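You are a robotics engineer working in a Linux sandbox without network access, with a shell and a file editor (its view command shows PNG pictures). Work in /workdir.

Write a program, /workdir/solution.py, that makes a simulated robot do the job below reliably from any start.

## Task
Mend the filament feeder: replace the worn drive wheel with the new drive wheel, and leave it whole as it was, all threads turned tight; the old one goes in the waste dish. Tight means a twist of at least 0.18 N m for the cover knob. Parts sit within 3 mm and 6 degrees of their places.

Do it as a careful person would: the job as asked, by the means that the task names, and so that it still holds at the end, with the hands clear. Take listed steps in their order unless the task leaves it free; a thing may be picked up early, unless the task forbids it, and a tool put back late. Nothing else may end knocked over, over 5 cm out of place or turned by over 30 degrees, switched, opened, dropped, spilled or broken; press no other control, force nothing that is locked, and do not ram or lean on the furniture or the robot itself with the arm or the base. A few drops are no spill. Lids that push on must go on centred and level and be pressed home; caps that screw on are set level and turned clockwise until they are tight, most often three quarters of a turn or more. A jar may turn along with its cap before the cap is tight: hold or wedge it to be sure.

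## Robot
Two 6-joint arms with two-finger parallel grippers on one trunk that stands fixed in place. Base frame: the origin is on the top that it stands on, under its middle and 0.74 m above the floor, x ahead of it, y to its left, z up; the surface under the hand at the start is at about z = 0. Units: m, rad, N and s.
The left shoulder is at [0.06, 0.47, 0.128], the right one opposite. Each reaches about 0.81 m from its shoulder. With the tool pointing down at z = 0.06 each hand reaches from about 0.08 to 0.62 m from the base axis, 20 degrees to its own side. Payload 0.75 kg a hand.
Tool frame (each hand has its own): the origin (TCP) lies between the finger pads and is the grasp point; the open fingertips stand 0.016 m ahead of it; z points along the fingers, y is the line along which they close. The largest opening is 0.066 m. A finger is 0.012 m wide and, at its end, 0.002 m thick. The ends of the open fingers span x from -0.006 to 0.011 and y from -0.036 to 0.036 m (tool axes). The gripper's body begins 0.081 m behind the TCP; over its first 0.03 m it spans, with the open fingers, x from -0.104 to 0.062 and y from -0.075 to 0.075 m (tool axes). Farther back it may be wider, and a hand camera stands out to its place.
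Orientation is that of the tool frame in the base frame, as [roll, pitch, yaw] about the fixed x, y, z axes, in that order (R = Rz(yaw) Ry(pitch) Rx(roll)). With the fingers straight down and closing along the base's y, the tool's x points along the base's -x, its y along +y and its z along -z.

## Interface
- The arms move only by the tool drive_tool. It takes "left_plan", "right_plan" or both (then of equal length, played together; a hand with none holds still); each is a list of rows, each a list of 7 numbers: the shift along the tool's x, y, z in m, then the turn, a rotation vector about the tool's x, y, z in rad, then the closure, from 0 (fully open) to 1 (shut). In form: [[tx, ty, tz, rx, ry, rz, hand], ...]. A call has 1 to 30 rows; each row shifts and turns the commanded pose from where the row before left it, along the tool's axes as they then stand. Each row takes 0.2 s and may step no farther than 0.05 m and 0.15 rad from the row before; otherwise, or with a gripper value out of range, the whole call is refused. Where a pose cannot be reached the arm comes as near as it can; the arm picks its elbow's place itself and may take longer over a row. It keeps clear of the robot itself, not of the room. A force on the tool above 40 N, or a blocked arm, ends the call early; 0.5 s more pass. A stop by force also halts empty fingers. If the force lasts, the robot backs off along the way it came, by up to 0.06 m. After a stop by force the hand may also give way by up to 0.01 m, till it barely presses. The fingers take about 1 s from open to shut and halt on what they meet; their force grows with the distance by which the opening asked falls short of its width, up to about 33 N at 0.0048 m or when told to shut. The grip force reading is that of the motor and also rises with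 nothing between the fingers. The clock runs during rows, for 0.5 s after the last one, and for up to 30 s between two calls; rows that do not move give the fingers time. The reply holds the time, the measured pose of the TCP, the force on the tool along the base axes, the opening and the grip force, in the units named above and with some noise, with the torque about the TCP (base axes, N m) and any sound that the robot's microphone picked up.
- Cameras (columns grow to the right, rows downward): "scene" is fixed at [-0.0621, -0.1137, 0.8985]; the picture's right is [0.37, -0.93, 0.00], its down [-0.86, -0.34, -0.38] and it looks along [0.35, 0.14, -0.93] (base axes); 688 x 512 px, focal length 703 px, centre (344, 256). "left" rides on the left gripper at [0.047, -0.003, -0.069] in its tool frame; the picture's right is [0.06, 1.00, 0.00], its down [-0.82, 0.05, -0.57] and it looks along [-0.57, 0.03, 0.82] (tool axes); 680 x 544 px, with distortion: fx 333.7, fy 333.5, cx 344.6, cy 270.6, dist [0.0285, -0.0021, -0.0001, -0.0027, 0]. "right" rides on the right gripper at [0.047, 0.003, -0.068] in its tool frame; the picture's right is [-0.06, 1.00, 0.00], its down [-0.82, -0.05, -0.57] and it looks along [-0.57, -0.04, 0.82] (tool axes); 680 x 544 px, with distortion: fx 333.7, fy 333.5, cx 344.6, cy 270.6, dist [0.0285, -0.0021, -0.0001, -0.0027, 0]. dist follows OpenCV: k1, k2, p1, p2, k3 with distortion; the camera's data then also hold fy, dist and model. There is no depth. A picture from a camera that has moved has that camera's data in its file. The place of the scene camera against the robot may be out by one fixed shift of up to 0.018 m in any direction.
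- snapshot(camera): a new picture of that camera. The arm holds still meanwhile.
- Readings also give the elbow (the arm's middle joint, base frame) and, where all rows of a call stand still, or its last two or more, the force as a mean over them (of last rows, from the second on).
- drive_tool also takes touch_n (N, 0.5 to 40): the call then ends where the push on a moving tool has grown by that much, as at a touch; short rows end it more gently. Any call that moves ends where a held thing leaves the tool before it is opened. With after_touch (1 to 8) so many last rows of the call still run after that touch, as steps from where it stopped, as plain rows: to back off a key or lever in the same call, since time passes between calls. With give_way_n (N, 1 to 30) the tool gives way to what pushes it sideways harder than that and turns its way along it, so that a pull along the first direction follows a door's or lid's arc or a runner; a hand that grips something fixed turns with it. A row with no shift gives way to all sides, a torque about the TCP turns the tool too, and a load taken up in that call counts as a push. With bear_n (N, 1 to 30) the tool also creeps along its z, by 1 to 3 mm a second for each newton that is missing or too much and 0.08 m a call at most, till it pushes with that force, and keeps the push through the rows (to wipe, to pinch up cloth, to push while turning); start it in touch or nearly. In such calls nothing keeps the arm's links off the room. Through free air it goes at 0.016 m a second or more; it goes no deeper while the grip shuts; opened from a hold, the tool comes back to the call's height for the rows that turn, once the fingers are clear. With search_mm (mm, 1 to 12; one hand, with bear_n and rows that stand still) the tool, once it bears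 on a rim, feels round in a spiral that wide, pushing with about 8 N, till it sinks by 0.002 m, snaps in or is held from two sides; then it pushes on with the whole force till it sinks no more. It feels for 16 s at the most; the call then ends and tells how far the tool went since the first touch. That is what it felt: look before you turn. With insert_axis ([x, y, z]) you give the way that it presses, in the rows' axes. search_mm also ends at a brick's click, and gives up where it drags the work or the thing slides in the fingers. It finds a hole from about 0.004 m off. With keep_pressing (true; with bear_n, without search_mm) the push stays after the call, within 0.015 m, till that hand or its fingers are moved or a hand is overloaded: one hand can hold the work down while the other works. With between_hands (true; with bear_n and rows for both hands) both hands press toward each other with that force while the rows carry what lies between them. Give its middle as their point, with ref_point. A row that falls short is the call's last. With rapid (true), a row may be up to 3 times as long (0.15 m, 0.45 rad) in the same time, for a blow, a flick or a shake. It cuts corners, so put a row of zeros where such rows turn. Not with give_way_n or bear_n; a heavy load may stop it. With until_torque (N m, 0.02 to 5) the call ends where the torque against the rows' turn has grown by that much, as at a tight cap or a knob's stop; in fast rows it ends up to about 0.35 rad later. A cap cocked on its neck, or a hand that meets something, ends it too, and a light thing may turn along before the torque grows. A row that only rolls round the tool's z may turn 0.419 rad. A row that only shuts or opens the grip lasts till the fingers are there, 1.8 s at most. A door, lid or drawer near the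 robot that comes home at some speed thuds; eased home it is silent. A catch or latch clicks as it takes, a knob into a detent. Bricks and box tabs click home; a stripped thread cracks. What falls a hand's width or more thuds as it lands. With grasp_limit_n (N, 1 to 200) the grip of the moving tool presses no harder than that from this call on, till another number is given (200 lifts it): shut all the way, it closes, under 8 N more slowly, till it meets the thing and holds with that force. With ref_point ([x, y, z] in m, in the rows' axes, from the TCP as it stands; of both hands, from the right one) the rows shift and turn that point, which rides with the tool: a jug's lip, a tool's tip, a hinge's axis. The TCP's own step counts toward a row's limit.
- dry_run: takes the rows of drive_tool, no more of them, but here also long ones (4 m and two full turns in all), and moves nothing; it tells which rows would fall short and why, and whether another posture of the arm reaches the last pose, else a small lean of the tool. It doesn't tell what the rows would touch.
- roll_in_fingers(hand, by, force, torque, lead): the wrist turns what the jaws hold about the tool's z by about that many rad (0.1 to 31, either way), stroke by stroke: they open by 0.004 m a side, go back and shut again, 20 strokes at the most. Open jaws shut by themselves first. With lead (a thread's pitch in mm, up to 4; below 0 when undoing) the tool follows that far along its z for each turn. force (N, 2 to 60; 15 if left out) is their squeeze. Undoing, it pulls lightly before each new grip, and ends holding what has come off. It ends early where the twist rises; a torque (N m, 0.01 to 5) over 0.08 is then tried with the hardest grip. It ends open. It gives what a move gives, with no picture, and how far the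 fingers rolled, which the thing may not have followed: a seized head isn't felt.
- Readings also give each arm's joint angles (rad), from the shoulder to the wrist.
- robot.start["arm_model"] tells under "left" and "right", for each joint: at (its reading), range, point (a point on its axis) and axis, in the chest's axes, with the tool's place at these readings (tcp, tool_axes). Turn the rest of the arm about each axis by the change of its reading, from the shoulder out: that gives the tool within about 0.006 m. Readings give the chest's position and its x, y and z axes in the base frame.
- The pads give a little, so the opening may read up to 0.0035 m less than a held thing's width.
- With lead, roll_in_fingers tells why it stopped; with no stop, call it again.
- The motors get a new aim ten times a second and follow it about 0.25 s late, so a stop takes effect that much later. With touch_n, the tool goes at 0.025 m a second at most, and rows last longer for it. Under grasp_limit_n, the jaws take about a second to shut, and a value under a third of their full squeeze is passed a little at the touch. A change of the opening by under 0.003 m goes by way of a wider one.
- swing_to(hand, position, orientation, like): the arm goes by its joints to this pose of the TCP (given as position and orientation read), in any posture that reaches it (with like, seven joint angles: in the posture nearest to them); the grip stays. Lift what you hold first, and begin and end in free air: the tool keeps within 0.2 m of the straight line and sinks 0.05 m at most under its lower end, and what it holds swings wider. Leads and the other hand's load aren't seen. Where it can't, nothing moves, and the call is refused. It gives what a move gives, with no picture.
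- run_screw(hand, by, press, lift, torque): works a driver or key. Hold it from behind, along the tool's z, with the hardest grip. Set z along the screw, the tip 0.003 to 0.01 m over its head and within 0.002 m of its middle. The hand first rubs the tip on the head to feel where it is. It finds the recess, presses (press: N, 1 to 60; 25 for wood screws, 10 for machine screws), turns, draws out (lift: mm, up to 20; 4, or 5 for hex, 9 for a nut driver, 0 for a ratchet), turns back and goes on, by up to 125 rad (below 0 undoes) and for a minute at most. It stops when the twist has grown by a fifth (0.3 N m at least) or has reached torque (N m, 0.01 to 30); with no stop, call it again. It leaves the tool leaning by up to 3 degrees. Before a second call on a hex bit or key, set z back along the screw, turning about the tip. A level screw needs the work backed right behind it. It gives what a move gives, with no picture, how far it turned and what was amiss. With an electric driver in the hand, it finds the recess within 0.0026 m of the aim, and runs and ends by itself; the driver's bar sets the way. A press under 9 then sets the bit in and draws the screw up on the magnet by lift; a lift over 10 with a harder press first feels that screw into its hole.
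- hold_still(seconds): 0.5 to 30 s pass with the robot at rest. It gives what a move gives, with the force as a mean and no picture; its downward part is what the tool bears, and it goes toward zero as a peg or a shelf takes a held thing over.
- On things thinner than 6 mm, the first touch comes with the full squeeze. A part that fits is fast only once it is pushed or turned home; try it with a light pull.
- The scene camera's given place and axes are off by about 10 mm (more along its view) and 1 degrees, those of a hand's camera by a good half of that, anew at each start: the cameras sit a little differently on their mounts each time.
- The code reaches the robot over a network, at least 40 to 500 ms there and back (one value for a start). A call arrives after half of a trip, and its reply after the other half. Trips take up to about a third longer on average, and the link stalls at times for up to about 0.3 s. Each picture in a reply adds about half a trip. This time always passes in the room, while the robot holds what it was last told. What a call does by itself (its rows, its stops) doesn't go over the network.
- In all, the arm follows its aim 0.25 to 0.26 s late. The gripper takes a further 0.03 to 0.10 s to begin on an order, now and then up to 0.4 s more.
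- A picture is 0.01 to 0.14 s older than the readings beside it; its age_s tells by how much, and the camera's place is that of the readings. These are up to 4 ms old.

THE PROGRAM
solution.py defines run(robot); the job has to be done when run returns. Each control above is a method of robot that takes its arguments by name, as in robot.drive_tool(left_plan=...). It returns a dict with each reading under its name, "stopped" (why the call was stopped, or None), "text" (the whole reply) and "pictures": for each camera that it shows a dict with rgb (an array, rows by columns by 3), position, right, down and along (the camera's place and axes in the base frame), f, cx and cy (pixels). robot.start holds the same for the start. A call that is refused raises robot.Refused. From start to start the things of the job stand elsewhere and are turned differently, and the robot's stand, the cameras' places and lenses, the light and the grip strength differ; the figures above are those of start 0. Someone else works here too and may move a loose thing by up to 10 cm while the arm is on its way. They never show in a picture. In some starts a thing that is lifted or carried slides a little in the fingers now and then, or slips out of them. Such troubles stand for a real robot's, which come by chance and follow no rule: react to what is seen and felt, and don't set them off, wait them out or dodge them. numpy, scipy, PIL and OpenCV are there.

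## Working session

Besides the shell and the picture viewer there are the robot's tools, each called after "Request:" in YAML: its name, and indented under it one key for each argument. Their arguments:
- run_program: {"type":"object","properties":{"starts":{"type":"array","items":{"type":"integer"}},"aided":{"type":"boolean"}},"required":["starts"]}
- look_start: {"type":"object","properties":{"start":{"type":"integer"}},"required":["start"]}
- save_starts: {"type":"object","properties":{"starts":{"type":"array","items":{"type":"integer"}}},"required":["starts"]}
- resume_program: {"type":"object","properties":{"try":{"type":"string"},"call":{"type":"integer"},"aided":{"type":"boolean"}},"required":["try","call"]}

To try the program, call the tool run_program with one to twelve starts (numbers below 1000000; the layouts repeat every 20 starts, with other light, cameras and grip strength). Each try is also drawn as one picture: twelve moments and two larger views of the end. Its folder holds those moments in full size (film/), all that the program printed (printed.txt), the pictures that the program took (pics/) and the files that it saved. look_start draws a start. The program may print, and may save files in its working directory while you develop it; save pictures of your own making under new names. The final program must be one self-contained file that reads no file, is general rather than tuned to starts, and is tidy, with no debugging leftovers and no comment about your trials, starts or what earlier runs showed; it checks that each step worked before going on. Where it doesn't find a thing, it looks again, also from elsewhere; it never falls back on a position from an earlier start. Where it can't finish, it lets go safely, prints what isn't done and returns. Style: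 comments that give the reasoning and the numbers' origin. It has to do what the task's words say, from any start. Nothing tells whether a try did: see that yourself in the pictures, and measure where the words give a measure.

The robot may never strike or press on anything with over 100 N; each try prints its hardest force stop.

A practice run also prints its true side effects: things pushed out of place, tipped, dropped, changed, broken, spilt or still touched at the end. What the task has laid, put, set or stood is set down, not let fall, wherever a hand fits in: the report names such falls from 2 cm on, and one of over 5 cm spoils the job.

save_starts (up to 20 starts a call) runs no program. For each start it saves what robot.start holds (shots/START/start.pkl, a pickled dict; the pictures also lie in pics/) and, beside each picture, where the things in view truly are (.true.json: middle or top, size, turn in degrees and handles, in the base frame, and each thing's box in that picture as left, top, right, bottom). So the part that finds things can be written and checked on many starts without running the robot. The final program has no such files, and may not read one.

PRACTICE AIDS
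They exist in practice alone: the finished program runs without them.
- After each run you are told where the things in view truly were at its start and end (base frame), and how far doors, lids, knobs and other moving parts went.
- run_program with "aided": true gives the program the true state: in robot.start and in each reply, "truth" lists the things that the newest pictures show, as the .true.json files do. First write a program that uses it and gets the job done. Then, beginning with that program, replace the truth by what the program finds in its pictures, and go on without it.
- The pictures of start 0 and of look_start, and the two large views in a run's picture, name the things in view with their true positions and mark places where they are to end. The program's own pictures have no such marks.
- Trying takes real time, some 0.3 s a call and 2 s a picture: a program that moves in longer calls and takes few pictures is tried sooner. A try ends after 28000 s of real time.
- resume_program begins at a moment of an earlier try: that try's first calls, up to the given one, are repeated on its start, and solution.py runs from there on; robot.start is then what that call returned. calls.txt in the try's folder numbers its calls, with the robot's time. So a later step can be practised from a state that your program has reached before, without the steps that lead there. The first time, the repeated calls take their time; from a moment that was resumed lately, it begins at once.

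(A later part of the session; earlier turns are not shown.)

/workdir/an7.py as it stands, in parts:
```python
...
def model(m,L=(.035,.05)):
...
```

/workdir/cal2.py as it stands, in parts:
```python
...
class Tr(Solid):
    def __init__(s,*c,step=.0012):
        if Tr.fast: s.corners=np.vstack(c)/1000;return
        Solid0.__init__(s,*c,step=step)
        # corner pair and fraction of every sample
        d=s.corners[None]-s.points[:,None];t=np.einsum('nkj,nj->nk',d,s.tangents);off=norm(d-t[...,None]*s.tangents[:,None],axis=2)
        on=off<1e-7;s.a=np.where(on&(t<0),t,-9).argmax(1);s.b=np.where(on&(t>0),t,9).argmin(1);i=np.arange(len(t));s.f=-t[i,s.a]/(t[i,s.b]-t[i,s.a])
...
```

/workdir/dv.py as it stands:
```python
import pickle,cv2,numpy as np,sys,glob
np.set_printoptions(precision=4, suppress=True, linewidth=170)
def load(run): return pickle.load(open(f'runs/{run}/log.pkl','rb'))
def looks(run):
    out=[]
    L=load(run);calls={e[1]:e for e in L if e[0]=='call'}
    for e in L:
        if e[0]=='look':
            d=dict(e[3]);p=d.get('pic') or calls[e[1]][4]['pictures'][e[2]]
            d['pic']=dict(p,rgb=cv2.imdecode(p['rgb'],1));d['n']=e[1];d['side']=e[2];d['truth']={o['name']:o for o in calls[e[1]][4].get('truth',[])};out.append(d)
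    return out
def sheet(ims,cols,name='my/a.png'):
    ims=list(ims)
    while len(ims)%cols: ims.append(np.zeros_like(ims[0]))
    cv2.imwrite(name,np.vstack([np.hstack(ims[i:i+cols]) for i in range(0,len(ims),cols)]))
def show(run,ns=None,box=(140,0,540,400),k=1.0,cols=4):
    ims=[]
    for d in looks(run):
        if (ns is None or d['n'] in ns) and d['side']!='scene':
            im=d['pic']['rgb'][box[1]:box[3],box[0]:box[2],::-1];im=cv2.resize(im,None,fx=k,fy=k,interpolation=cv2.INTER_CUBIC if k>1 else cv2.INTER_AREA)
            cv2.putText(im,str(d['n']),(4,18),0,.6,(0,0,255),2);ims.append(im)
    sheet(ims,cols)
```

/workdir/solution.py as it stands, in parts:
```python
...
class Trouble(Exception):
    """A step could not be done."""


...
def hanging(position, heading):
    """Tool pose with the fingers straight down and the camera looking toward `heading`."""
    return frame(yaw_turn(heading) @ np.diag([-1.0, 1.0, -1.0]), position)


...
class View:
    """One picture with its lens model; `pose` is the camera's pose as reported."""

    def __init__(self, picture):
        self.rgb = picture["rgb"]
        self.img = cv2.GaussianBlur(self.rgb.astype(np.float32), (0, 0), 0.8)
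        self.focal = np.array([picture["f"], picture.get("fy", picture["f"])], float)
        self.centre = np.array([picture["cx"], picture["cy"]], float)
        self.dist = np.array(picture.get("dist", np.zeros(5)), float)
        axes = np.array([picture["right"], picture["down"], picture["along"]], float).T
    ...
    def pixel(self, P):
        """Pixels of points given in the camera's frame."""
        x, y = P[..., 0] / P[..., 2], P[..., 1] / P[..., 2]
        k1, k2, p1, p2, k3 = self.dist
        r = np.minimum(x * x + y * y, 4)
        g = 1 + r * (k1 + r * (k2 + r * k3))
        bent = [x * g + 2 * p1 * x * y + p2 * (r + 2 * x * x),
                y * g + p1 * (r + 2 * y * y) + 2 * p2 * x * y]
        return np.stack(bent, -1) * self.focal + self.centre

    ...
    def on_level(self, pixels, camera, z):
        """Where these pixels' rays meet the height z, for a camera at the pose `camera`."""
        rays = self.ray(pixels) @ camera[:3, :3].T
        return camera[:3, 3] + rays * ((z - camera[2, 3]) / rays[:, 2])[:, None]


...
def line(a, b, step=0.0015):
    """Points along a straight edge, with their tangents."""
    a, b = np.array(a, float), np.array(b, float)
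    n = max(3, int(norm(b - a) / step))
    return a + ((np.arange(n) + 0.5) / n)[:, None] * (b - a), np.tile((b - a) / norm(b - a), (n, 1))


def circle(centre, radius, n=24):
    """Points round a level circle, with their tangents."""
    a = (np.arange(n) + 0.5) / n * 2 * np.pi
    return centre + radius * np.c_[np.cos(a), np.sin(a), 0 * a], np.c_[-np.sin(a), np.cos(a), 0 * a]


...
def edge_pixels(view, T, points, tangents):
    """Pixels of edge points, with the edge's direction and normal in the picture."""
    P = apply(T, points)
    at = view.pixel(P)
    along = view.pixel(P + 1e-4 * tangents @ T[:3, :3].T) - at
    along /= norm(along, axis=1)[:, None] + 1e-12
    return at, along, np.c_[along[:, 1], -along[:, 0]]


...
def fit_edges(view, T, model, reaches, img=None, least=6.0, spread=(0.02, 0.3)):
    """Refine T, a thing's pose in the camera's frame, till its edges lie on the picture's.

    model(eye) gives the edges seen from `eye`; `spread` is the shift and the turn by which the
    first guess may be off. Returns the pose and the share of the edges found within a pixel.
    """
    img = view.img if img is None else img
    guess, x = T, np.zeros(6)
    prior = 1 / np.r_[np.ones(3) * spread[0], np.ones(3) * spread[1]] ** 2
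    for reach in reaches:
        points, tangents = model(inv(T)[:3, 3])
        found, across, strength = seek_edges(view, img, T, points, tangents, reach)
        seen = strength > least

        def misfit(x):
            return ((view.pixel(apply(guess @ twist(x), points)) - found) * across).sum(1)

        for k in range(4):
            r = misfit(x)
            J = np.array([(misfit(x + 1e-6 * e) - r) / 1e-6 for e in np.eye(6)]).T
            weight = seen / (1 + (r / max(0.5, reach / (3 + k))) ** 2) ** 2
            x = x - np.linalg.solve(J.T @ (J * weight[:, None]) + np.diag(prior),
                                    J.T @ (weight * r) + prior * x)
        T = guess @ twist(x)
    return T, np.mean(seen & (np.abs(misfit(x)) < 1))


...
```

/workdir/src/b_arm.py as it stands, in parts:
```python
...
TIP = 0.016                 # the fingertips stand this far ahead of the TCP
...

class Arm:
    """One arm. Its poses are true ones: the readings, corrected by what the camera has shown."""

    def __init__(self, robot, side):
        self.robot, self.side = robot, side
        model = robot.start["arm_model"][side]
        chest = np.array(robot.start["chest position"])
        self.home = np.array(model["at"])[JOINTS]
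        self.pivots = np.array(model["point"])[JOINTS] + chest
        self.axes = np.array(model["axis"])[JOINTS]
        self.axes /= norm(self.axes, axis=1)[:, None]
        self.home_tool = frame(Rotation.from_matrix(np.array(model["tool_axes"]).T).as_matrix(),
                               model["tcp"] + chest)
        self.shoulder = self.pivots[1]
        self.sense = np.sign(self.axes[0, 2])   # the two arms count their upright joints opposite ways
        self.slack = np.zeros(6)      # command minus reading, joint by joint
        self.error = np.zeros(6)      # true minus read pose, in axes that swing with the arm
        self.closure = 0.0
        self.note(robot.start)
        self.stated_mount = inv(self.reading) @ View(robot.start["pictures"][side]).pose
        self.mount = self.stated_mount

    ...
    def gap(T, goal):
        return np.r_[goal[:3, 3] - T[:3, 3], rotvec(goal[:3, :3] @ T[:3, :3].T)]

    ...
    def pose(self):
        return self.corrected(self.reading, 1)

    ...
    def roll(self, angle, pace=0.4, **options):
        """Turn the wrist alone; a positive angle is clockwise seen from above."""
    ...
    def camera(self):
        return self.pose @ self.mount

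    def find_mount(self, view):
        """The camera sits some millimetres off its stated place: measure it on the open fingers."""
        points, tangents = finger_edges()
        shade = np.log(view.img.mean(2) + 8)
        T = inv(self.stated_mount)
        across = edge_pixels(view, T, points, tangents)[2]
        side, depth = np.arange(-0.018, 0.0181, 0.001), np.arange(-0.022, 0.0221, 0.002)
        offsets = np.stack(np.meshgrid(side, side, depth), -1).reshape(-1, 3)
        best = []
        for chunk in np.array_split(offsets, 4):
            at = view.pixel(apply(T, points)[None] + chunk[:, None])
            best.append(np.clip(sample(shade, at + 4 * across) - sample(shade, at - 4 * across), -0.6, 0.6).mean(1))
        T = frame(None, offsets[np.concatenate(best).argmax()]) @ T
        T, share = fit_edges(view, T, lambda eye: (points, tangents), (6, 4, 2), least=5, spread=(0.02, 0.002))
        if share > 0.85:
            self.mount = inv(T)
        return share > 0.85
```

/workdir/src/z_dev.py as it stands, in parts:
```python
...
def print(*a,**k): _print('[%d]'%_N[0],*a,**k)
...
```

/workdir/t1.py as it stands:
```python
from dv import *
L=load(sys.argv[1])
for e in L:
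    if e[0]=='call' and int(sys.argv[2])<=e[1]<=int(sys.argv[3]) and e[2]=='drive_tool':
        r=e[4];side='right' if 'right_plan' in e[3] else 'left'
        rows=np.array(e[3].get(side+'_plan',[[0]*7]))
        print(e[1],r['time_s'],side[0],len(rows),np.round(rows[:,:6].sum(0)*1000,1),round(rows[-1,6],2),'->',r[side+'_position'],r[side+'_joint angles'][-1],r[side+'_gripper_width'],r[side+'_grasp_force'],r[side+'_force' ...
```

View /workdir/my/a.png

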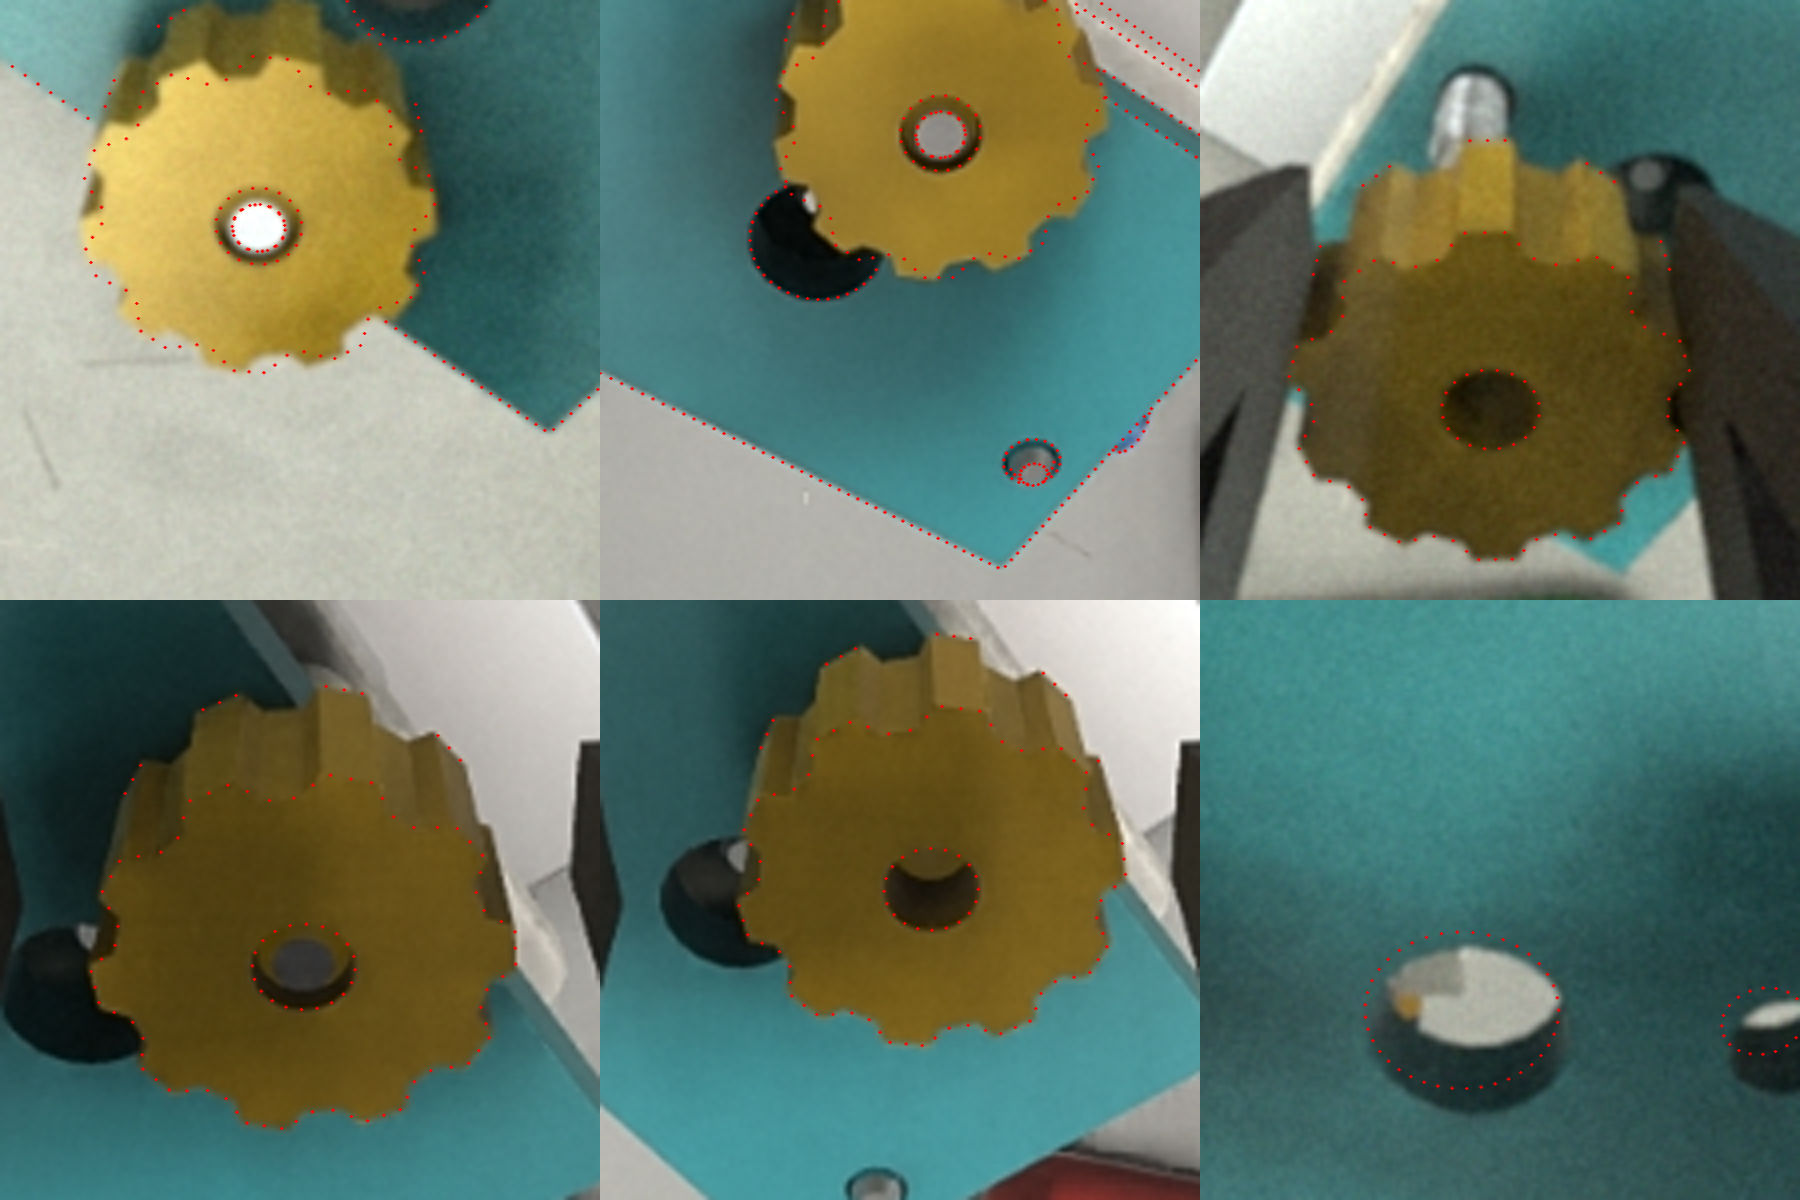

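```bash
cd /workdir
cat > src/a_base.py <<'E'
import cv2
import numpy as np
from scipy.spatial import ConvexHull
from scipy.spatial.transform import Rotation

inv, norm = np.linalg.inv, np.linalg.norm


class Trouble(Exception):
    """A step could not be done."""


# ------------------------------------------------------------------ frames

def frame(rotation=None, position=(0, 0, 0)):
    T = np.eye(4)
    T[:3, 3] = position
    if rotation is not None:
        T[:3, :3] = rotation
    return T


def shift(x=0.0, y=0.0, z=0.0):
    return frame(None, (x, y, z))


def turn(rotvec):
    return Rotation.from_rotvec(rotvec).as_matrix()


def rotvec(R):
    return Rotation.from_matrix(R).as_rotvec()


def yaw_turn(angle):
    return turn([0, 0, angle])


def twist(x):
    return frame(turn(x[3:]), x[:3])


def apply(T, points):
    return np.asarray(points, float) @ T[:3, :3].T + T[:3, 3]


def wrap(angle):
    return (angle + np.pi) % (2 * np.pi) - np.pi


def standing(position, yaw=0.0):
    return frame(yaw_turn(yaw), position)


def yaw_of(T):
    return np.arctan2(T[1, 0], T[0, 0])


def hanging(position, heading):
    """Tool pose with the fingers straight down and the camera looking toward `heading`."""
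    return frame(yaw_turn(heading) @ np.diag([-1.0, 1.0, -1.0]), position)


def heading_of(T):
    return np.arctan2(-T[1, 0], -T[0, 0])


# ------------------------------------------------------------------ shapes

def line(a, b, step=0.0012):
    """Points along a straight edge, with their tangents."""
    a, b = np.array(a, float), np.array(b, float)
    n = max(1, round(norm(b - a) / step))
    return a + ((np.arange(n) + 0.5) / n)[:, None] * (b - a), np.tile((b - a) / norm(b - a), (n, 1))


def join(edges):
    return np.vstack([e[0] for e in edges]), np.vstack([e[1] for e in edges])


class Mark:
    """A closed line on a surface, given by its corners in millimetres."""

    def __init__(self, corners):
        self.corners = np.asarray(corners) / 1000
        self.points, self.tangents = join([line(a, b) for a, b in zip(self.corners, np.roll(self.corners, 1, 0))])

    def edges(self, eye):
        return self.points, self.tangents

    def hides(self, points, eye):
        return np.zeros(len(points), bool)


class Solid:
    """A convex body, given by its corners in millimetres. One that isn't `drawn` only hides things."""

    def __init__(self, *corners, drawn=True):
        self.corners, self.drawn = np.vstack(corners) / 1000, drawn
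        hull = ConvexHull(self.corners)
        self.planes = np.unique(hull.equations.round(7), axis=0)
        edges, faces = [], []
        for i, (triangle, neighbours) in enumerate(zip(hull.simplices, hull.neighbors)):
            for k, j in enumerate(neighbours):
                if i < j and hull.equations[i, :3] @ hull.equations[j, :3] < 0.9999:
                    edges.append(line(*self.corners[np.delete(triangle, k)]))
                    faces += [hull.equations[[i, j], :3]] * len(edges[-1][0])
        self.points, self.tangents = join(edges)
        self.faces = np.array(faces)
        self.sharp = (self.faces[:, 0] * self.faces[:, 1]).sum(1) < 0.6

    def edges(self, eye):
        """Its outline, and the sharp edges that face the eye."""
        facing = np.einsum("nkj,nj->nk", self.faces, eye - self.points) > 0
        drawn = self.drawn & ((facing[:, 0] != facing[:, 1]) | (facing[:, 0] & self.sharp))
        return self.points[drawn], self.tangents[drawn]

    def hides(self, points, eye):
        """Which points have this body, less a skin of 0.1 mm, between them and the eye."""
        out = points @ self.planes[:, :3].T + self.planes[:, 3] + 0.0001
        gain = self.planes[:, :3] @ eye + self.planes[:, 3] + 0.0001 - out
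        cross = -out / np.where(gain == 0, 1e-12, gain)
        return np.where(gain < 0, cross, 0).max(1).clip(0) < np.where(gain >= 0, cross, 1).min(1)


def seen_edges(shape, T):
    """The edge points of a shape (solids and marks) that a camera sees, T being its pose there."""
    eye = inv(T)[:3, 3]
    points, tangents = join([piece.edges(eye) for piece in shape])
    seen = ~np.any([piece.hides(points, eye) for piece in shape], axis=0)
    return points[seen], tangents[seen]


def corners_of(shape):
    return np.vstack([piece.corners for piece in shape])


def ring(x, y, z, radius, n=None):
    """The corners of a level polygon; with n left out, enough of them to pass for a circle."""
    n = n or int(10 + 2.5 * radius)
    a = np.arange(n) / n * 2 * np.pi
    return np.c_[x + radius * np.cos(a), y + radius * np.sin(a), np.full(n, z)]


def block(xs, ys, zs):
    return Solid([(x, y, z) for x in xs for y in ys for z in zs])


def cylinder(x, y, zs, radius, **options):
    return Solid(*[ring(x, y, z, radius) for z in zs], **options)


# ------------------------------------------------------------------ pictures

class View:
    """One picture with its lens model; `pose` is the camera's pose as reported."""

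    def __init__(self, picture):
        self.img = cv2.GaussianBlur(picture["rgb"].astype(np.float32), (0, 0), 0.8)
        self.focal = np.array([picture["f"], picture.get("fy", picture["f"])], float)
        self.centre = np.array([picture["cx"], picture["cy"]], float)
        self.dist = np.array(picture.get("dist", np.zeros(5)), float)
        axes = np.array([picture["right"], picture["down"], picture["along"]], float).T
        self.pose = frame(Rotation.from_matrix(axes).as_matrix(), picture["position"])
        self.clear = np.zeros(self.img.shape[:2], np.uint8)     # 1 where nothing is in the way
        self.clear[4:-4, 4:-4] = 1

    def pixel(self, P):
        """Pixels of points given in the camera's frame."""
        depth = np.maximum(P[..., 2], 0.005)
        x, y = P[..., 0] / depth, P[..., 1] / depth
        k1, k2, p1, p2, k3 = self.dist
        r = np.minimum(x * x + y * y, 4)
        g = 1 + r * (k1 + r * (k2 + r * k3))
        bent = [x * g + 2 * p1 * x * y + p2 * (r + 2 * x * x),
                y * g + p1 * (r + 2 * y * y) + 2 * p2 * x * y]
        return np.stack(bent, -1) * self.focal + self.centre

    def on_level(self, pixels, camera, z):
        """Where these pixels' rays meet the height z, for a camera at the pose `camera`."""
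        K = np.array([[self.focal[0], 0, self.centre[0]], [0, self.focal[1], self.centre[1]], [0, 0, 1]])
        flat = cv2.undistortPoints(np.asarray(pixels, float).reshape(-1, 1, 2), K, self.dist).reshape(-1, 2)
        rays = np.c_[flat, np.ones(len(flat))] @ camera[:3, :3].T
        return camera[:3, 3] + rays * ((z - camera[2, 3]) / rays[:, 2])[:, None]

    def silhouette(self, P):
        """Mask of the convex hull of points given in the camera's frame."""
        hull = cv2.convexHull(self.pixel(P).round().astype(np.int32))
        return cv2.fillConvexPoly(np.zeros_like(self.clear), hull, 1)

    def block_out(self, P):
        self.clear[cv2.dilate(self.silhouette(P), np.ones((9, 9))) > 0] = 0

    def index(self, pixels):
        columns, rows = np.moveaxis(pixels.round().astype(int), -1, 0)
        return rows.clip(0, self.clear.shape[0] - 1), columns.clip(0, self.clear.shape[1] - 1)


def sample(img, pixels):
    return cv2.remap(img, pixels[..., 0].astype(np.float32), pixels[..., 1].astype(np.float32),
                     cv2.INTER_CUBIC, borderMode=cv2.BORDER_REPLICATE)


def edge_pixels(view, T, points, tangents):
    """Pixels of edge points, with the edge's direction and normal in the picture."""
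    P = apply(T, points)
    at = view.pixel(P)
    along = view.pixel(P + 1e-4 * tangents @ T[:3, :3].T) - at
    along /= norm(along, axis=1)[:, None] + 1e-12
    return at, along, np.c_[along[:, 1], -along[:, 0]]


def seek_edges(view, T, points, tangents, reach):
    """For each model point, the strongest step in colour within `reach` pixels across the edge."""
    at, along, across = edge_pixels(view, T, points, tangents)
    steps = np.arange(-reach - 1, reach + 1.01, 0.5)
    probes = at[:, None] + steps[None, :, None] * across[:, None]
    profile = sum(sample(view.img, probes + k * along[:, None]) for k in (-1.5, 0, 1.5)) / 3
    slope = norm(profile[:, 2:] - profile[:, :-2], axis=2) * view.clear[view.index(probes[:, 1:-1])]
    before, here, after, steps = slope[:, :-2], slope[:, 1:-1], slope[:, 2:], steps[2:-2]
    peaks = here * ((here >= before) & (here > after) & (before * after > 0))
    best = np.arange(len(at)), (peaks * np.exp(-0.5 * (steps / reach) ** 2)).argmax(1)
    vertex = 0.5 * (before[best] - after[best]) / (before[best] - 2 * here[best] + after[best] - 1e-9)
    offset = steps[best[1]] + 0.5 * np.clip(vertex, -1, 1)
    return at + offset[:, None] * across, across, peaks[best]


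def fit_edges(view, T, model, reaches, spread):
    """Refine T, a thing's pose in the camera's frame, till its edges lie on the picture's.

    model(T) gives the edges in sight; `spread` holds the three shifts and three turns by which
    the first guess may be off. Returns the pose and the share of the edges found within a pixel.
    """
    guess, x, prior = T, np.zeros(6), 1 / np.array(spread) ** 2
    for reach in reaches:
        points, tangents = model(T)
        clear = view.clear[view.index(view.pixel(apply(T, points)))] > 0
        if clear.sum() < 30:
            return T, 0.0
        points = points[clear]
        found, across, strength = seek_edges(view, T, points, tangents[clear], reach)
        seen = strength > 5     # grey levels a pixel; the grain stays below this

        def misfit(x):
            return ((view.pixel(apply(guess @ twist(x), points)) - found) * across).sum(1)

        for k in range(4):
            r = misfit(x)
            J = np.array([(misfit(x + 1e-6 * e) - r) / 1e-6 for e in np.eye(6)]).T
            weight = seen / (1 + (r / max(0.6, reach / (2 + k))) ** 2) ** 2
            x = x - np.linalg.solve(J.T @ (J * weight[:, None]) + np.diag(prior),
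                                    J.T @ (weight * r) + prior * x)
        T = guess @ twist(x)
    return T, np.mean(seen & (np.abs(misfit(x)) < 1))


def match(view, T, shape, span, turns, spread):
    """Fit a shape that may lie up to `span` aside of the pose T, and be turned by any of `turns`.

    A grid of poses is scored by the picture's slopes across the shape's edges, and the best few
    are refined. Returns what fit_edges does.
    """
    blur = 2.0
    smooth = cv2.GaussianBlur(view.img, (0, 0), blur)
    gx, gy = (cv2.Sobel(smooth, -1, *d, scale=1 / 8) for d in ((1, 0), (0, 1)))
    slopes = np.array([norm(np.cos(a) * gx + np.sin(a) * gy, axis=2) for a in np.arange(6) * np.pi / 6])
    slopes = np.where(view.clear, slopes / (slopes + 4), 0.3)
    # Grid steps of two blur widths in the picture leave no edge farther than one from a grid pose.
    step = 2 * blur * apply(T, corners_of(shape))[:, 2].mean() / view.focal[0]
    side = np.arange(-round(span / step), round(span / step) + 1) * step
    offsets = np.stack(np.meshgrid(side, side, [0.0]), -1).reshape(-1, 3)
    guesses = []
    for angle in turns:
        turned = T @ standing((0, 0, 0), angle)
        points, tangents = seen_edges(shape, turned)
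        every = len(points) // 300 + 1
        points, tangents = points[::every], tangents[::every]
        across = edge_pixels(view, turned, points, tangents)[2]
        way = np.round(np.arctan2(across[:, 1], across[:, 0]) / np.pi * 6).astype(int) % 6
        score = slopes[(way, *view.index(view.pixel(apply(turned, points + offsets[:, None]))))].mean(1)
        guesses += [(score[k], turned @ shift(*offsets[k])) for k in np.argsort(score)[-2:]]
    guesses.sort(key=lambda guess: -guess[0])
    fits = [fit_edges(view, guess, lambda T: seen_edges(shape, T), reaches, spread)
            for (_, guess), reaches in zip(guesses[:1] + guesses, ((14, 10, 7, 4, 2), (6, 4, 2), (6, 4, 2)))]
    best = max(fits, key=lambda fit: fit[1])[0]
    return fit_edges(view, best, lambda T: seen_edges(shape, T), (3, 2, 2), spread)
E
cat > src/c_things.py <<'E'


# ------------------------------------------------------------------ the things

# All sizes are in millimetres and were measured in hand-camera pictures. A thing's frame lies at
# its foot; the feeder's lies under the shaft, with x along the filament's way.
PIN, STUD = (33.5, 10.5), (0, -20.4)


def peg(x, y, zs, radius, tip):
    """A pin whose last two millimetres taper to the radius `tip`."""
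    top = ring(x, y, zs[1], tip, 14)
    return [Solid(ring(x, y, zs[0], radius), ring(x, y, zs[1] - 2, radius), top), Mark(top)]


def feeder_shape():
    shape = [Mark([(-53.8, -44.1, 12.9), (53.8, -44.1, 12.9), (53.8, 44.1, 12.9), (-53.8, 44.1, 12.9)]),
             Solid(*[ring(x, y, z, 4, 16) for x in (-36, 36) for y in (-22.8, 24.6) for z in (51.7, 59.6)]),
             cylinder(0, 18.8, (62.7, 70.35), 7.2), Mark(ring(0, 18.8, 70.35, 3.05)),   # the idler
             cylinder(*STUD, (59.6, 78), 4.7), *peg(*STUD, (78, 99.5), 2.87, 2.05),
             *peg(0, 0, (59.6, 77), 2.45, 1.6)]                                         # the shaft
    for end in (-1, 1):     # guide block, pin, brass fitting, blue collar and the plate's screw
        shape += [block((end * 28.4, end * 38.9), (1.2, 19.6), (59.6, 78)),
                  *peg(end * PIN[0], PIN[1], (78, 88.2), 2.5, 1.5),
                  Solid(*[ring(66.8, 10.4, end * x, 4.47, 6)[:, ::-1] for x in (38.9, 48.6)]),
                  Solid(*[ring(66.8, 10.4, end * x, 3.65)[:, ::-1] for x in (48.6, 51)]),
                  Mark(ring(end * 42, 0, 12.9, 4.15))]
    return shape


def wheel_shape(z=0.0):
    return [cylinder(0, 0, (z, z + 14.8), 9.0), Mark(ring(0, 0, z + 14.8, 2.7))]


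def cover_shape(z=0.0):
    holes = ((0, 0, 6.5), (*PIN, 3.1), (-PIN[0], PIN[1], 3.1), (*STUD, 3.4))
    return [block((-40, 40), (-26.9, 25.1), (z, z + 8))] + [Mark(ring(x, y, z + 8, r)) for x, y, r in holes]


def knob_shape():
    angles = np.radians(36 * np.arange(10)[:, None] + [-11.2, -7.7, 7.7, 11.2]).ravel()
    lobes = np.tile([12.0, 13.53, 13.53, 12.0], 10)[:, None] * np.c_[np.cos(angles), np.sin(angles)]
    foot, skirt, top = (np.c_[lobes, np.full(40, z)] for z in (0, 0.3, 13.3))
    return [Mark(foot), Mark(top), Solid(skirt, top, drawn=False), Mark(ring(0, 0, 13.3, 3.3))]
E
python3 - <<'E'
s=open('/workdir/src/b_arm.py').read()
s=s.replace("fit_edges(view, T, lambda eye: (points, tangents), (6, 4, 2), least=5, spread=(0.02, 0.002))","fit_edges(view, T, lambda T: (points, tangents), (6, 4, 2), [0.02] * 3 + [0.002] * 3)")
s=s.replace('''class Arm:
''','''def finger_corners(width, side):
    """The corners of a wedge that holds one finger, in the tool's frame."""
    return np.array([(x, side * (width / 2 + y), TIP - back)
                     for back, xs, thick in ((0, (0, 0.0105), 0.0015), (0.07, (-0.013, 0.029), 0.024))
                     for x in xs for y in (0, thick)])


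class Arm:
''')
open('/workdir/src/b_arm.py','w').write(s)
E
cat > tv.py <<'E'
from dv import *
import time
for f in('a_base','b_arm','c_things'):exec(open(f'src/{f}.py').read())
def draw(v,T,shape,k=2.4,box=(150,0,530,380)):
    im=v.img.clip(0,255).astype(np.uint8)[...,::-1].copy();im[v.clear==0,0]=120
    im=cv2.resize(im[box[1]:box[3],box[0]:box[2]],None,fx=k,fy=k,interpolation=cv2.INTER_CUBIC)
    for p in v.pixel(apply(T,seen_edges(shape,T)[0])):
        cv2.circle(im,tuple(np.round(((p-box[:2]+.5)*k-.5)*16).astype(int)),16,(0,0,255),-1,cv2.LINE_AA,4)
    return im
def view(d,mask=True):
    v=View(d['pic'])
    if mask:
        for s in(-1,1):v.block_out(apply(inv(d['mount']),finger_corners(d['width'],s)))
    return v
if __name__=='__main__':
    B=feeder_shape();SH=dict(w=B+wheel_shape(60.3),wc=B+wheel_shape(60.3)+cover_shape(78));SH['wck']=SH['wc']+[cylinder(*STUD,(86,100),14.5,drawn=False)]
    p,Ts=pickle.load(open('my/feeder3.pkl','rb'))
    D={d['n']:d for d in looks('011_start0')};E={d['n']:d for d in looks('009_start1')}
    L=[(D[n],'w') for n in(126,128,130,132,134,136)]+[(D[n],'wck') for n in(5,9,11,13,15)]+[(E[n],'wck') for n in(9,19,29)]+[(D[n],'wc') for n in(104,)]
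    rng=np.random.default_rng(0);ims=[]
    for (d,st),T in zip(L,Ts):
        v=view(d);out=[];t=time.time()
        for k in range(5):
            cam=inv(T);cam=frame(turn(rng.normal(size=3)*.025)@cam[:3,:3],cam[:3,3]+rng.normal(size=3)*[.007,.007,.003])
            T2,sh=match(v,inv(cam),SH[st],.025,np.radians([-6,-3,0,3,6]),[.02]*3+[.2]*3)
            g=Arm.gap(shift(0,0,.08),inv(T)@T2@shift(0,0,.08));out.append('%.2f %.2fmm %.2fd'%(sh,norm(g[:3])*1000,np.degrees(norm(g[3:]))))
        W=d['reading']@d['mount']@T2
        print(d['n'],st,out,'%.1fs'%((time.time()-t)/5),np.degrees(W[:2,2]).round(2),(apply(W,(0,-.0204,.09))*1000).round(1))
        if len(ims)<2 and d['n'] in(132,29):ims.append(draw(v,T2,SH[st],1.2,(0,0,680,544)))
    flip=frame(np.diag([1.,-1,-1]))
    for n in(106,110,114,117):
        d=D[n];v=view(d,False);T,sh=match(v,inv(d['mount'])@shift(0,0,.015)@flip,cover_shape(),.005,np.radians([-3,0,3]),[.01]*3+[.2]*3);print(n,sh,Arm.gap(flip,d['mount']@T))
        if n>=114:ims.append(draw(v,T,cover_shape(),1.2,(0,0,680,544)))
    sheet(ims,2)
E
python3 tv.py
```

```text
126 w ['0.79 0.06mm 0.02d', '0.79 0.06mm 0.02d', '0.79 0.06mm 0.02d', '0.79 0.06mm 0.02d', '0.79 0.07mm 0.02d'] 0.6s [-1.66  0.32] [226.4  48.8  88.3]
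128 w ['0.79 0.07mm 0.02d', '0.80 0.08mm 0.02d', '0.79 0.07mm 0.02d', '0.80 0.07mm 0.02d', '0.79 0.07mm 0.02d'] 0.6s [-1.54  0.38] [226.   48.5  88.6]
130 w ['0.86 0.04mm 0.21d', '0.86 0.04mm 0.21d', '0.85 0.04mm 0.21d', '0.86 0.04mm 0.21d', '0.86 0.04mm 0.21d'] 0.6s [-1.21  0.26] [224.2  47.8  88.5]
132 w ['0.84 0.03mm 0.09d', '0.83 0.03mm 0.09d', '0.83 0.03mm 0.09d', '0.83 0.03mm 0.09d', '0.83 0.03mm 0.08d'] 0.7s [-1.19  0.34] [223.5  48.   88.6]
134 w ['0.81 0.05mm 0.02d', '0.80 0.04mm 0.02d', '0.81 0.04mm 0.02d', '0.81 0.05mm 0.02d', '0.80 0.04mm 0.01d'] 0.5s [-0.98  0.73] [225.   45.1  88. ]
136 w ['0.75 0.05mm 0.01d', '0.75 0.05mm 0.01d', '0.75 0.05mm 0.01d', '0.75 0.05mm 0.01d', '0.75 0.05mm 0.01d'] 0.7s [-1.15  0.68] [224.4  45.3  88.6]
5 wck ['0.87 0.12mm 0.09d', '0.88 0.12mm 0.09d', '0.88 0.12mm 0.09d', '0.88 0.12mm 0.09d', '0.88 0.12mm 0.09d'] 0.7s [-1.61  0.14] [221.4  44.9  87.4]
9 wck ['0.98 0.06mm 0.04d', '0.98 0.06mm 0.04d', '0.98 0.06mm 0.04d', '0.98 0.06mm 0.04d', '0.98 0.06mm 0.04d'] 0.6s [-1.56  0.27] [219.   45.   87.9]
11 wck ['0.95 0.01mm 0.05d', '0.95 0.02mm 0.05d', '0.95 0.02mm 0.05d', '0.95 0.01mm 0.05d', '0.95 0.01mm 0.05d'] 0.6s [-0.97  0.37] [217.2  43.2  87.9]
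13 wck ['0.90 0.04mm 0.12d', '0.90 0.04mm 0.12d', '0.90 0.04mm 0.12d', '0.90 0.04mm 0.12d', '0.90 0.04mm 0.12d'] 0.7s [-1.32  0.89] [218.7  41.3  87.9]
15 wck ['0.49 8.01mm 0.71d', '0.96 0.03mm 0.08d', '0.96 0.03mm 0.08d', '0.96 0.03mm 0.08d', '0.96 0.03mm 0.08d'] 0.6s [-1.64  0.32] [218.8  44.9  87.9]
9 wck ['0.86 0.06mm 0.06d', '0.86 0.06mm 0.06d', '0.86 0.06mm 0.06d', '0.86 0.06mm 0.06d', '0.86 0.06mm 0.07d'] 0.7s [2.06 0.63] [229.   -9.9  90.4]
19 wck ['0.89 0.08mm 0.51d', '0.89 0.08mm 0.51d', '0.89 0.08mm 0.51d', '0.89 0.08mm 0.51d', '0.89 0.07mm 0.51d'] 0.6s [1.33 0.17] [228.8  -6.1  90.6]
29 wck ['0.93 0.07mm 0.10d', '0.92 0.07mm 0.10d', '0.93 0.06mm 0.10d', '0.92 0.07mm 0.10d', '0.93 0.07mm 0.10d'] 0.6s [1.27 0.26] [229.1  -6.2  90.2]
104 wc ['0.80 0.05mm 0.04d', '0.80 0.05mm 0.04d', '0.80 0.05mm 0.05d', '0.80 0.05mm 0.04d', '0.80 0.05mm 0.05d'] 0.8s [-1.58  0.11] [224.9  48.7  88.4]
106 0.9408450704225352 [-0.0016 -0.0009  0.0101 -0.0173 -0.0088 -0.0106]
110 0.952112676056338 [-0.0016 -0.0009  0.0102 -0.0155 -0.0096 -0.01  ]
114 0.9408450704225352 [-0.0016 -0.0009  0.0102 -0.0151 -0.0097 -0.01  ]
117 0.9323943661971831 [-0.0016 -0.0009  0.0101 -0.0206 -0.0133 -0.0091]
```

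View /workdir/my/a.png

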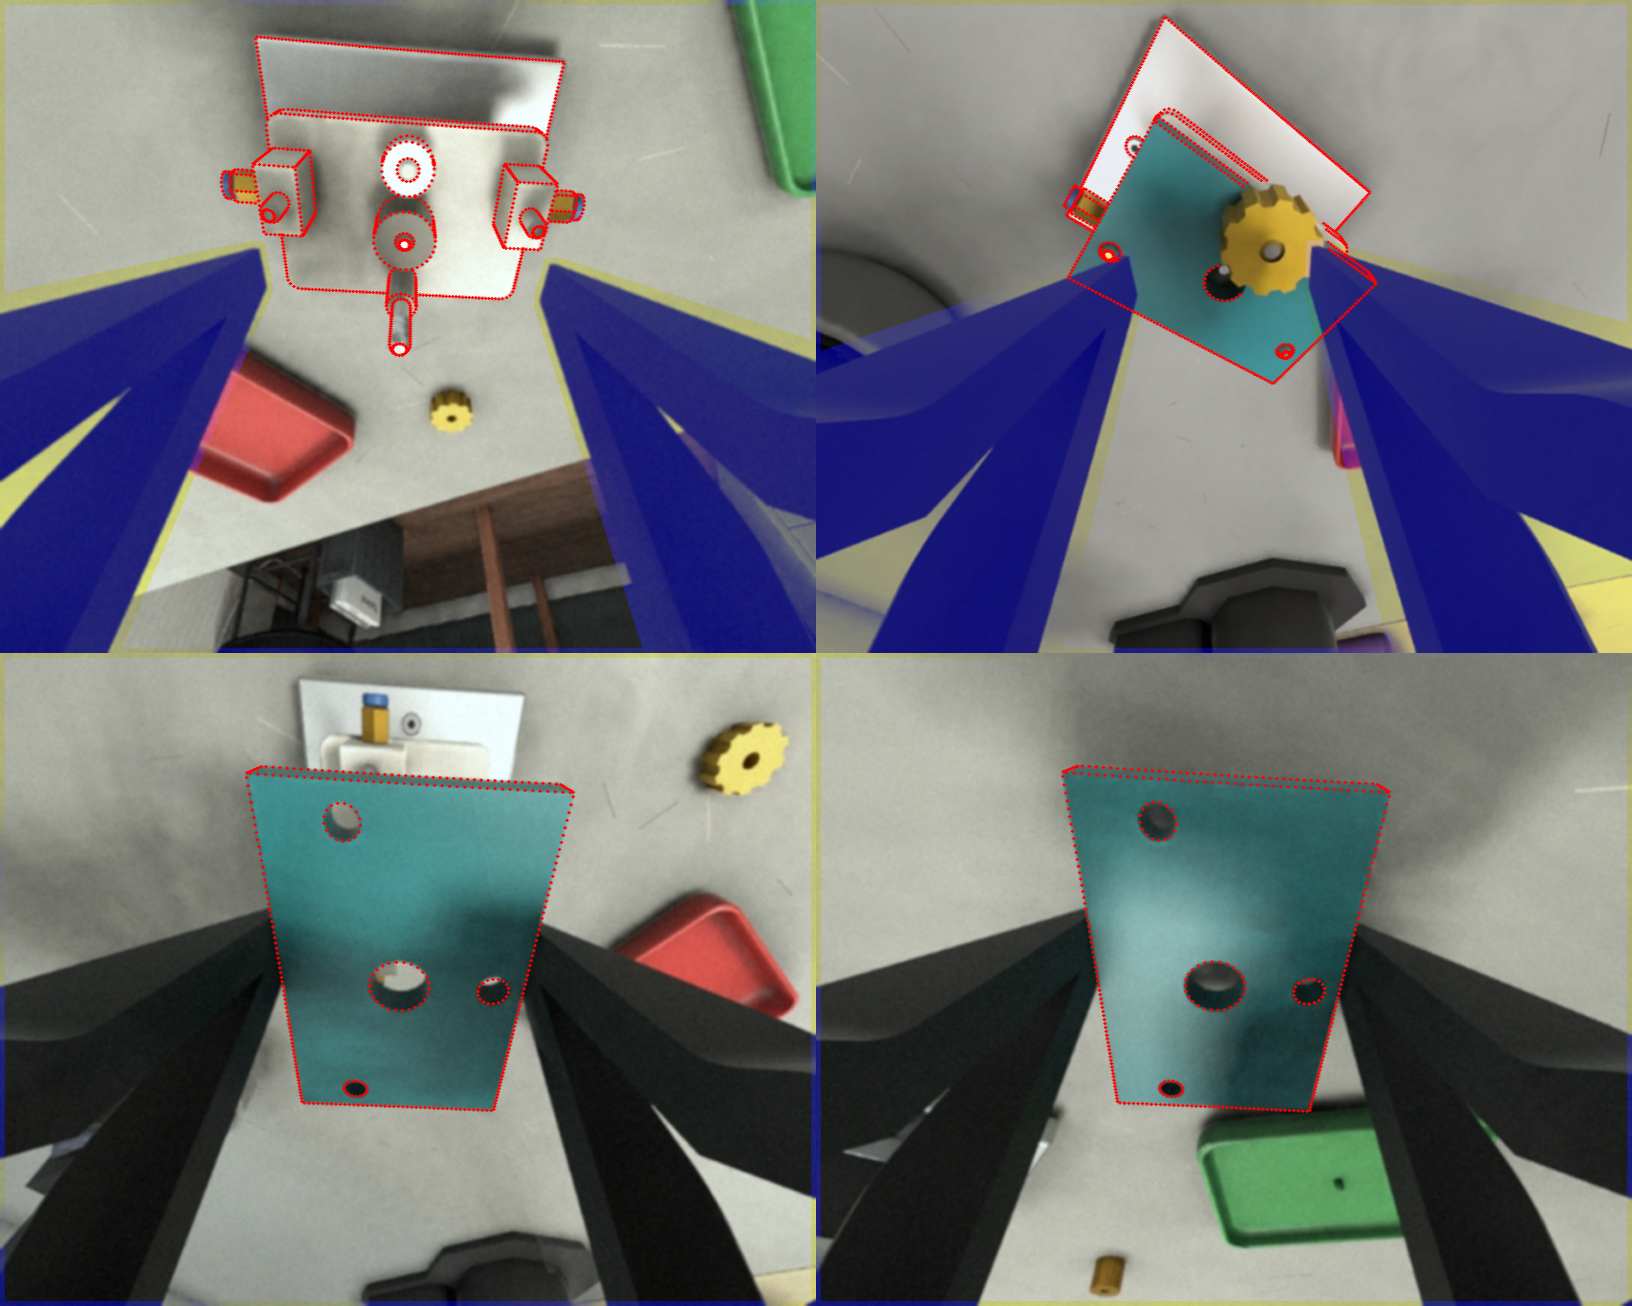

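```bash
cd /workdir; cat > t4.py <<'E'
from tv import *
import json,os
from PIL import Image
B=feeder_shape();SH=B+wheel_shape(60.3)+cover_shape(78)+[cylinder(*STUD,(86,100),14.5,drawn=False)]
def pic(f):
    j=json.load(open(f));j['rgb']=np.array(Image.open(f[:-4]+'png').convert('RGB'));return j
for run in sorted(os.listdir('runs'))[:-2]:
    s=int(run.split('start')[1])
    class R: start=pickle.load(open(f'shots/{s}/start.pkl','rb'))
    t={o['name']:o for o in json.load(open(glob.glob(f'shots/{s}/pics/*scene*.true.json')[0]))['things']}['filament feeder']
    F=standing([*t['centre'][:2],0],np.radians(t['yaw']))
    for side in('left','right'):
        fs=[f for f in sorted(glob.glob(f'runs/{run}/pics/*_{side}.json')) if '000_' not in f][:16]
        if len(fs)<3:continue
        a=Arm(R,side);ok=a.find_mount(View(pic(fs[0])));rows=[]
        for f in fs:
            v=View(pic(f));rd=v.pose@inv(a.stated_mount)
            if norm(rd[:2,3]-F[:2,3])>.06 or rd[2,3]>.2 or rd[2,2]>-.99:continue
            for sd in(-1,1):v.block_out(apply(inv(a.mount),finger_corners(.066,sd)))
            T,sh=match(v,inv(rd@a.mount)@F,SH,.02,np.radians([-6,-3,0,3,6]),[.02]*3+[.2]*3)
            if sh<.7:continue
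            W=rd@a.mount@T;up=W[:3,2];c=frame(turn(np.cross(up,[0,0,1])));P=rd[:3,3]+c[:3,:3]@(apply(W,(0,0,.09))-rd[:3,3])
            rows.append((heading_of(rd),P,rd[:2,:2],up[:2],rd[2,3],sh))
        if len(rows)<2:continue
        A=np.vstack([np.c_[np.eye(2),r[2]] for r in rows]);x,res=np.linalg.lstsq(A,np.concatenate([r[1][:2] for r in rows]),rcond=None)[:2]
        x2=np.linalg.lstsq(A,np.concatenate([r[3] for r in rows]),rcond=None)[0]
        print(run,side,ok,len(rows),'headings',np.round([r[0] for r in rows],1),'bias',x[2:]*1000,'rms',np.sqrt(res/len(A))*1000,'tilt',np.degrees(x2[2:]).round(2),'z',np.round([r[1][2]*1000-90 for r in rows],1),'mount',(a.mount-a.stated_mount)[:3,3]*1000)
E
python3 t4.py; python3 t1.py 011_start0 94 111
```

```text
002_start0 left True 2 headings [-2.2 -2.2] bias [ 4.3092 50.2497] rms [] tilt [ 2.22 -6.4 ] z [-1.9 -2.1] mount [2.6717 1.9158 1.0411]
005_start19 left True 16 headings [-0.8 -1.3 -0.8 -0.3  0.2  0.7  1.2 -0.8 -0.8 -0.8 -0.8 -0.8 -0.8 -0.8 -0.8 -0.8] bias [ 2.0351 -0.5401] rms [0.5466] tilt [-0.27  0.07] z [ 1.5  1.3  1.   0.9  0.7  2.3  1.1  0.8  1.2  0.5 -0.1  0.7 -0.1  0.5  0.   0.6] mount [ 5.9637 -0.5041  0.768 ]
008_start1 right True 8 headings [ 2.1  2.1  2.1  2.1  2.1  2.1 -2.4 -2. ] bias [1.5058 0.1472] rms [0.3189] tilt [-0.13 -0.32] z [0.8 0.8 1.1 1.1 1.  1.  0.8 0.4] mount [-0.0669  1.5688  2.8354]
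009_start1 right True 16 headings [ 2.1  2.1  2.1 -2.  -2.  -1.6 -1.6 -1.6 -1.6 -1.6 -1.6 -1.6 -1.6 -1.6 -1.6 -1.6] bias [1.6426 0.9547] rms [0.7154] tilt [-0.17 -0.19] z [0.9 0.8 1.  0.8 0.7 0.8 0.8 1.  0.9 0.6 0.9 0.8 0.8 0.8 0.7 0.8] mount [-0.0677  1.569   2.8365]
94 173.4 l 6 [  28.6  -21.3 -104.3   21.1    6.3    8.2] 0.0 -> [0.351, 0.0211, 0.138] 0.913 0.0655 0.0 [-2.4, 3.1, -6.0] [-0.09, -0.21, 0.05] None
95 178.8 l 23 [  82.5  -73.5   31.1    7.5 -106.1 2094.8] 0.0 -> [0.218, 0.0552, 0.1316] -1.061 0.0655 0.0 [6.0, -8.5, -0.4] [-0.15, -0.18, 0.1] None
96 180.1 l 3 [  9.7   8.7  37.4  34.4  12.4 -14.2] 0.0 -> [0.219, 0.0565, 0.1061] -1.096 0.0655 0.1 [1.3, -2.8, 4.5] [0.26, 0.09, -0.04] None
97 181.6 l 3 [ -7.6  -0.7 -13.3 -20.2 -15.2  -0.7] 0.0 -> [0.2189, 0.0538, 0.1117] -1.079 0.0655 0.0 [-1.9, 4.6, -2.2] [-0.03, -0.01, -0.02] None
98 183.1 l 3 [ 4.2 -0.8  6.3  0.  10.2  7.1] 0.0 -> [0.2201, 0.0542, 0.1088] -1.086 0.0655 0.0 [3.5, -6.1, 3.1] [0.22, 0.15, -0.04] None
100 185.4 l 5 [   0.6  -12.3   28.  -153.3  249.5   -2.1] 0.0 -> [0.2076, 0.0561, 0.0875] -0.843 0.0655 0.2 [2.2, -3.1, 4.5] [0.23, 0.08, 0.02] None
101 186.7 l 2 [  3.9   1.1 -12.6 -21.5 -21.3   0.9] 0.0 -> [0.2069, 0.0581, 0.0848] -0.841 0.0655 0.0 [2.8, -11.2, -1.1] [0.06, 0.06, 0.03] None
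102 187.8 l 2 [ 1.7  0.3 -5.  -4.5 -6.3 -0. ] 0.0 -> [0.2076, 0.0606, 0.0906] -0.845 0.0655 0.0 [2.9, -12.6, -0.1] [0.21, 0.12, 0.06] None
103 189.1 l 2 [-2.9  2.7 14.  20.1 15.1  3.1] 0.0 -> [0.2094, 0.0604, 0.086] -0.862 0.0655 0.0 [-2.8, 9.6, -1.6] [0.11, 0.1, 0.03] None
105 191.5 l 3 [0. 0. 0. 0. 0. 0.] 1.0 -> [0.2098, 0.059, 0.0863] -0.864 0.0516 19.3 [-3.5, 8.6, 0.5] [-0.22, -0.11, -0.1] None
107 193.6 l 4 [ -1.7   1.7 -27.  -31.4 -24.1   1.8] 1.0 -> [0.2096, 0.0587, 0.098] -0.864 0.0515 19.1 [0.5, 0.8, -5.9] [-0.23, -0.06, -0.03] None
109 195.8 l 4 [ -0.   -0.  -10.   -1.    1.2   0. ] 1.0 -> [0.2095, 0.0593, 0.1093] -0.864 0.0515 19.1 [-0.3, 1.5, -6.0] [-0.24, -0.04, 0.04] None
111 197.9 l 4 [  0.2   0.3 -10.    0.7  -0.8  -2. ] 1.0 -> [0.2097, 0.0589, 0.1185] -0.864 0.0515 19.5 [-0.2, 1.1, -6.4] [-0.25, -0.06, -0.02] None
```

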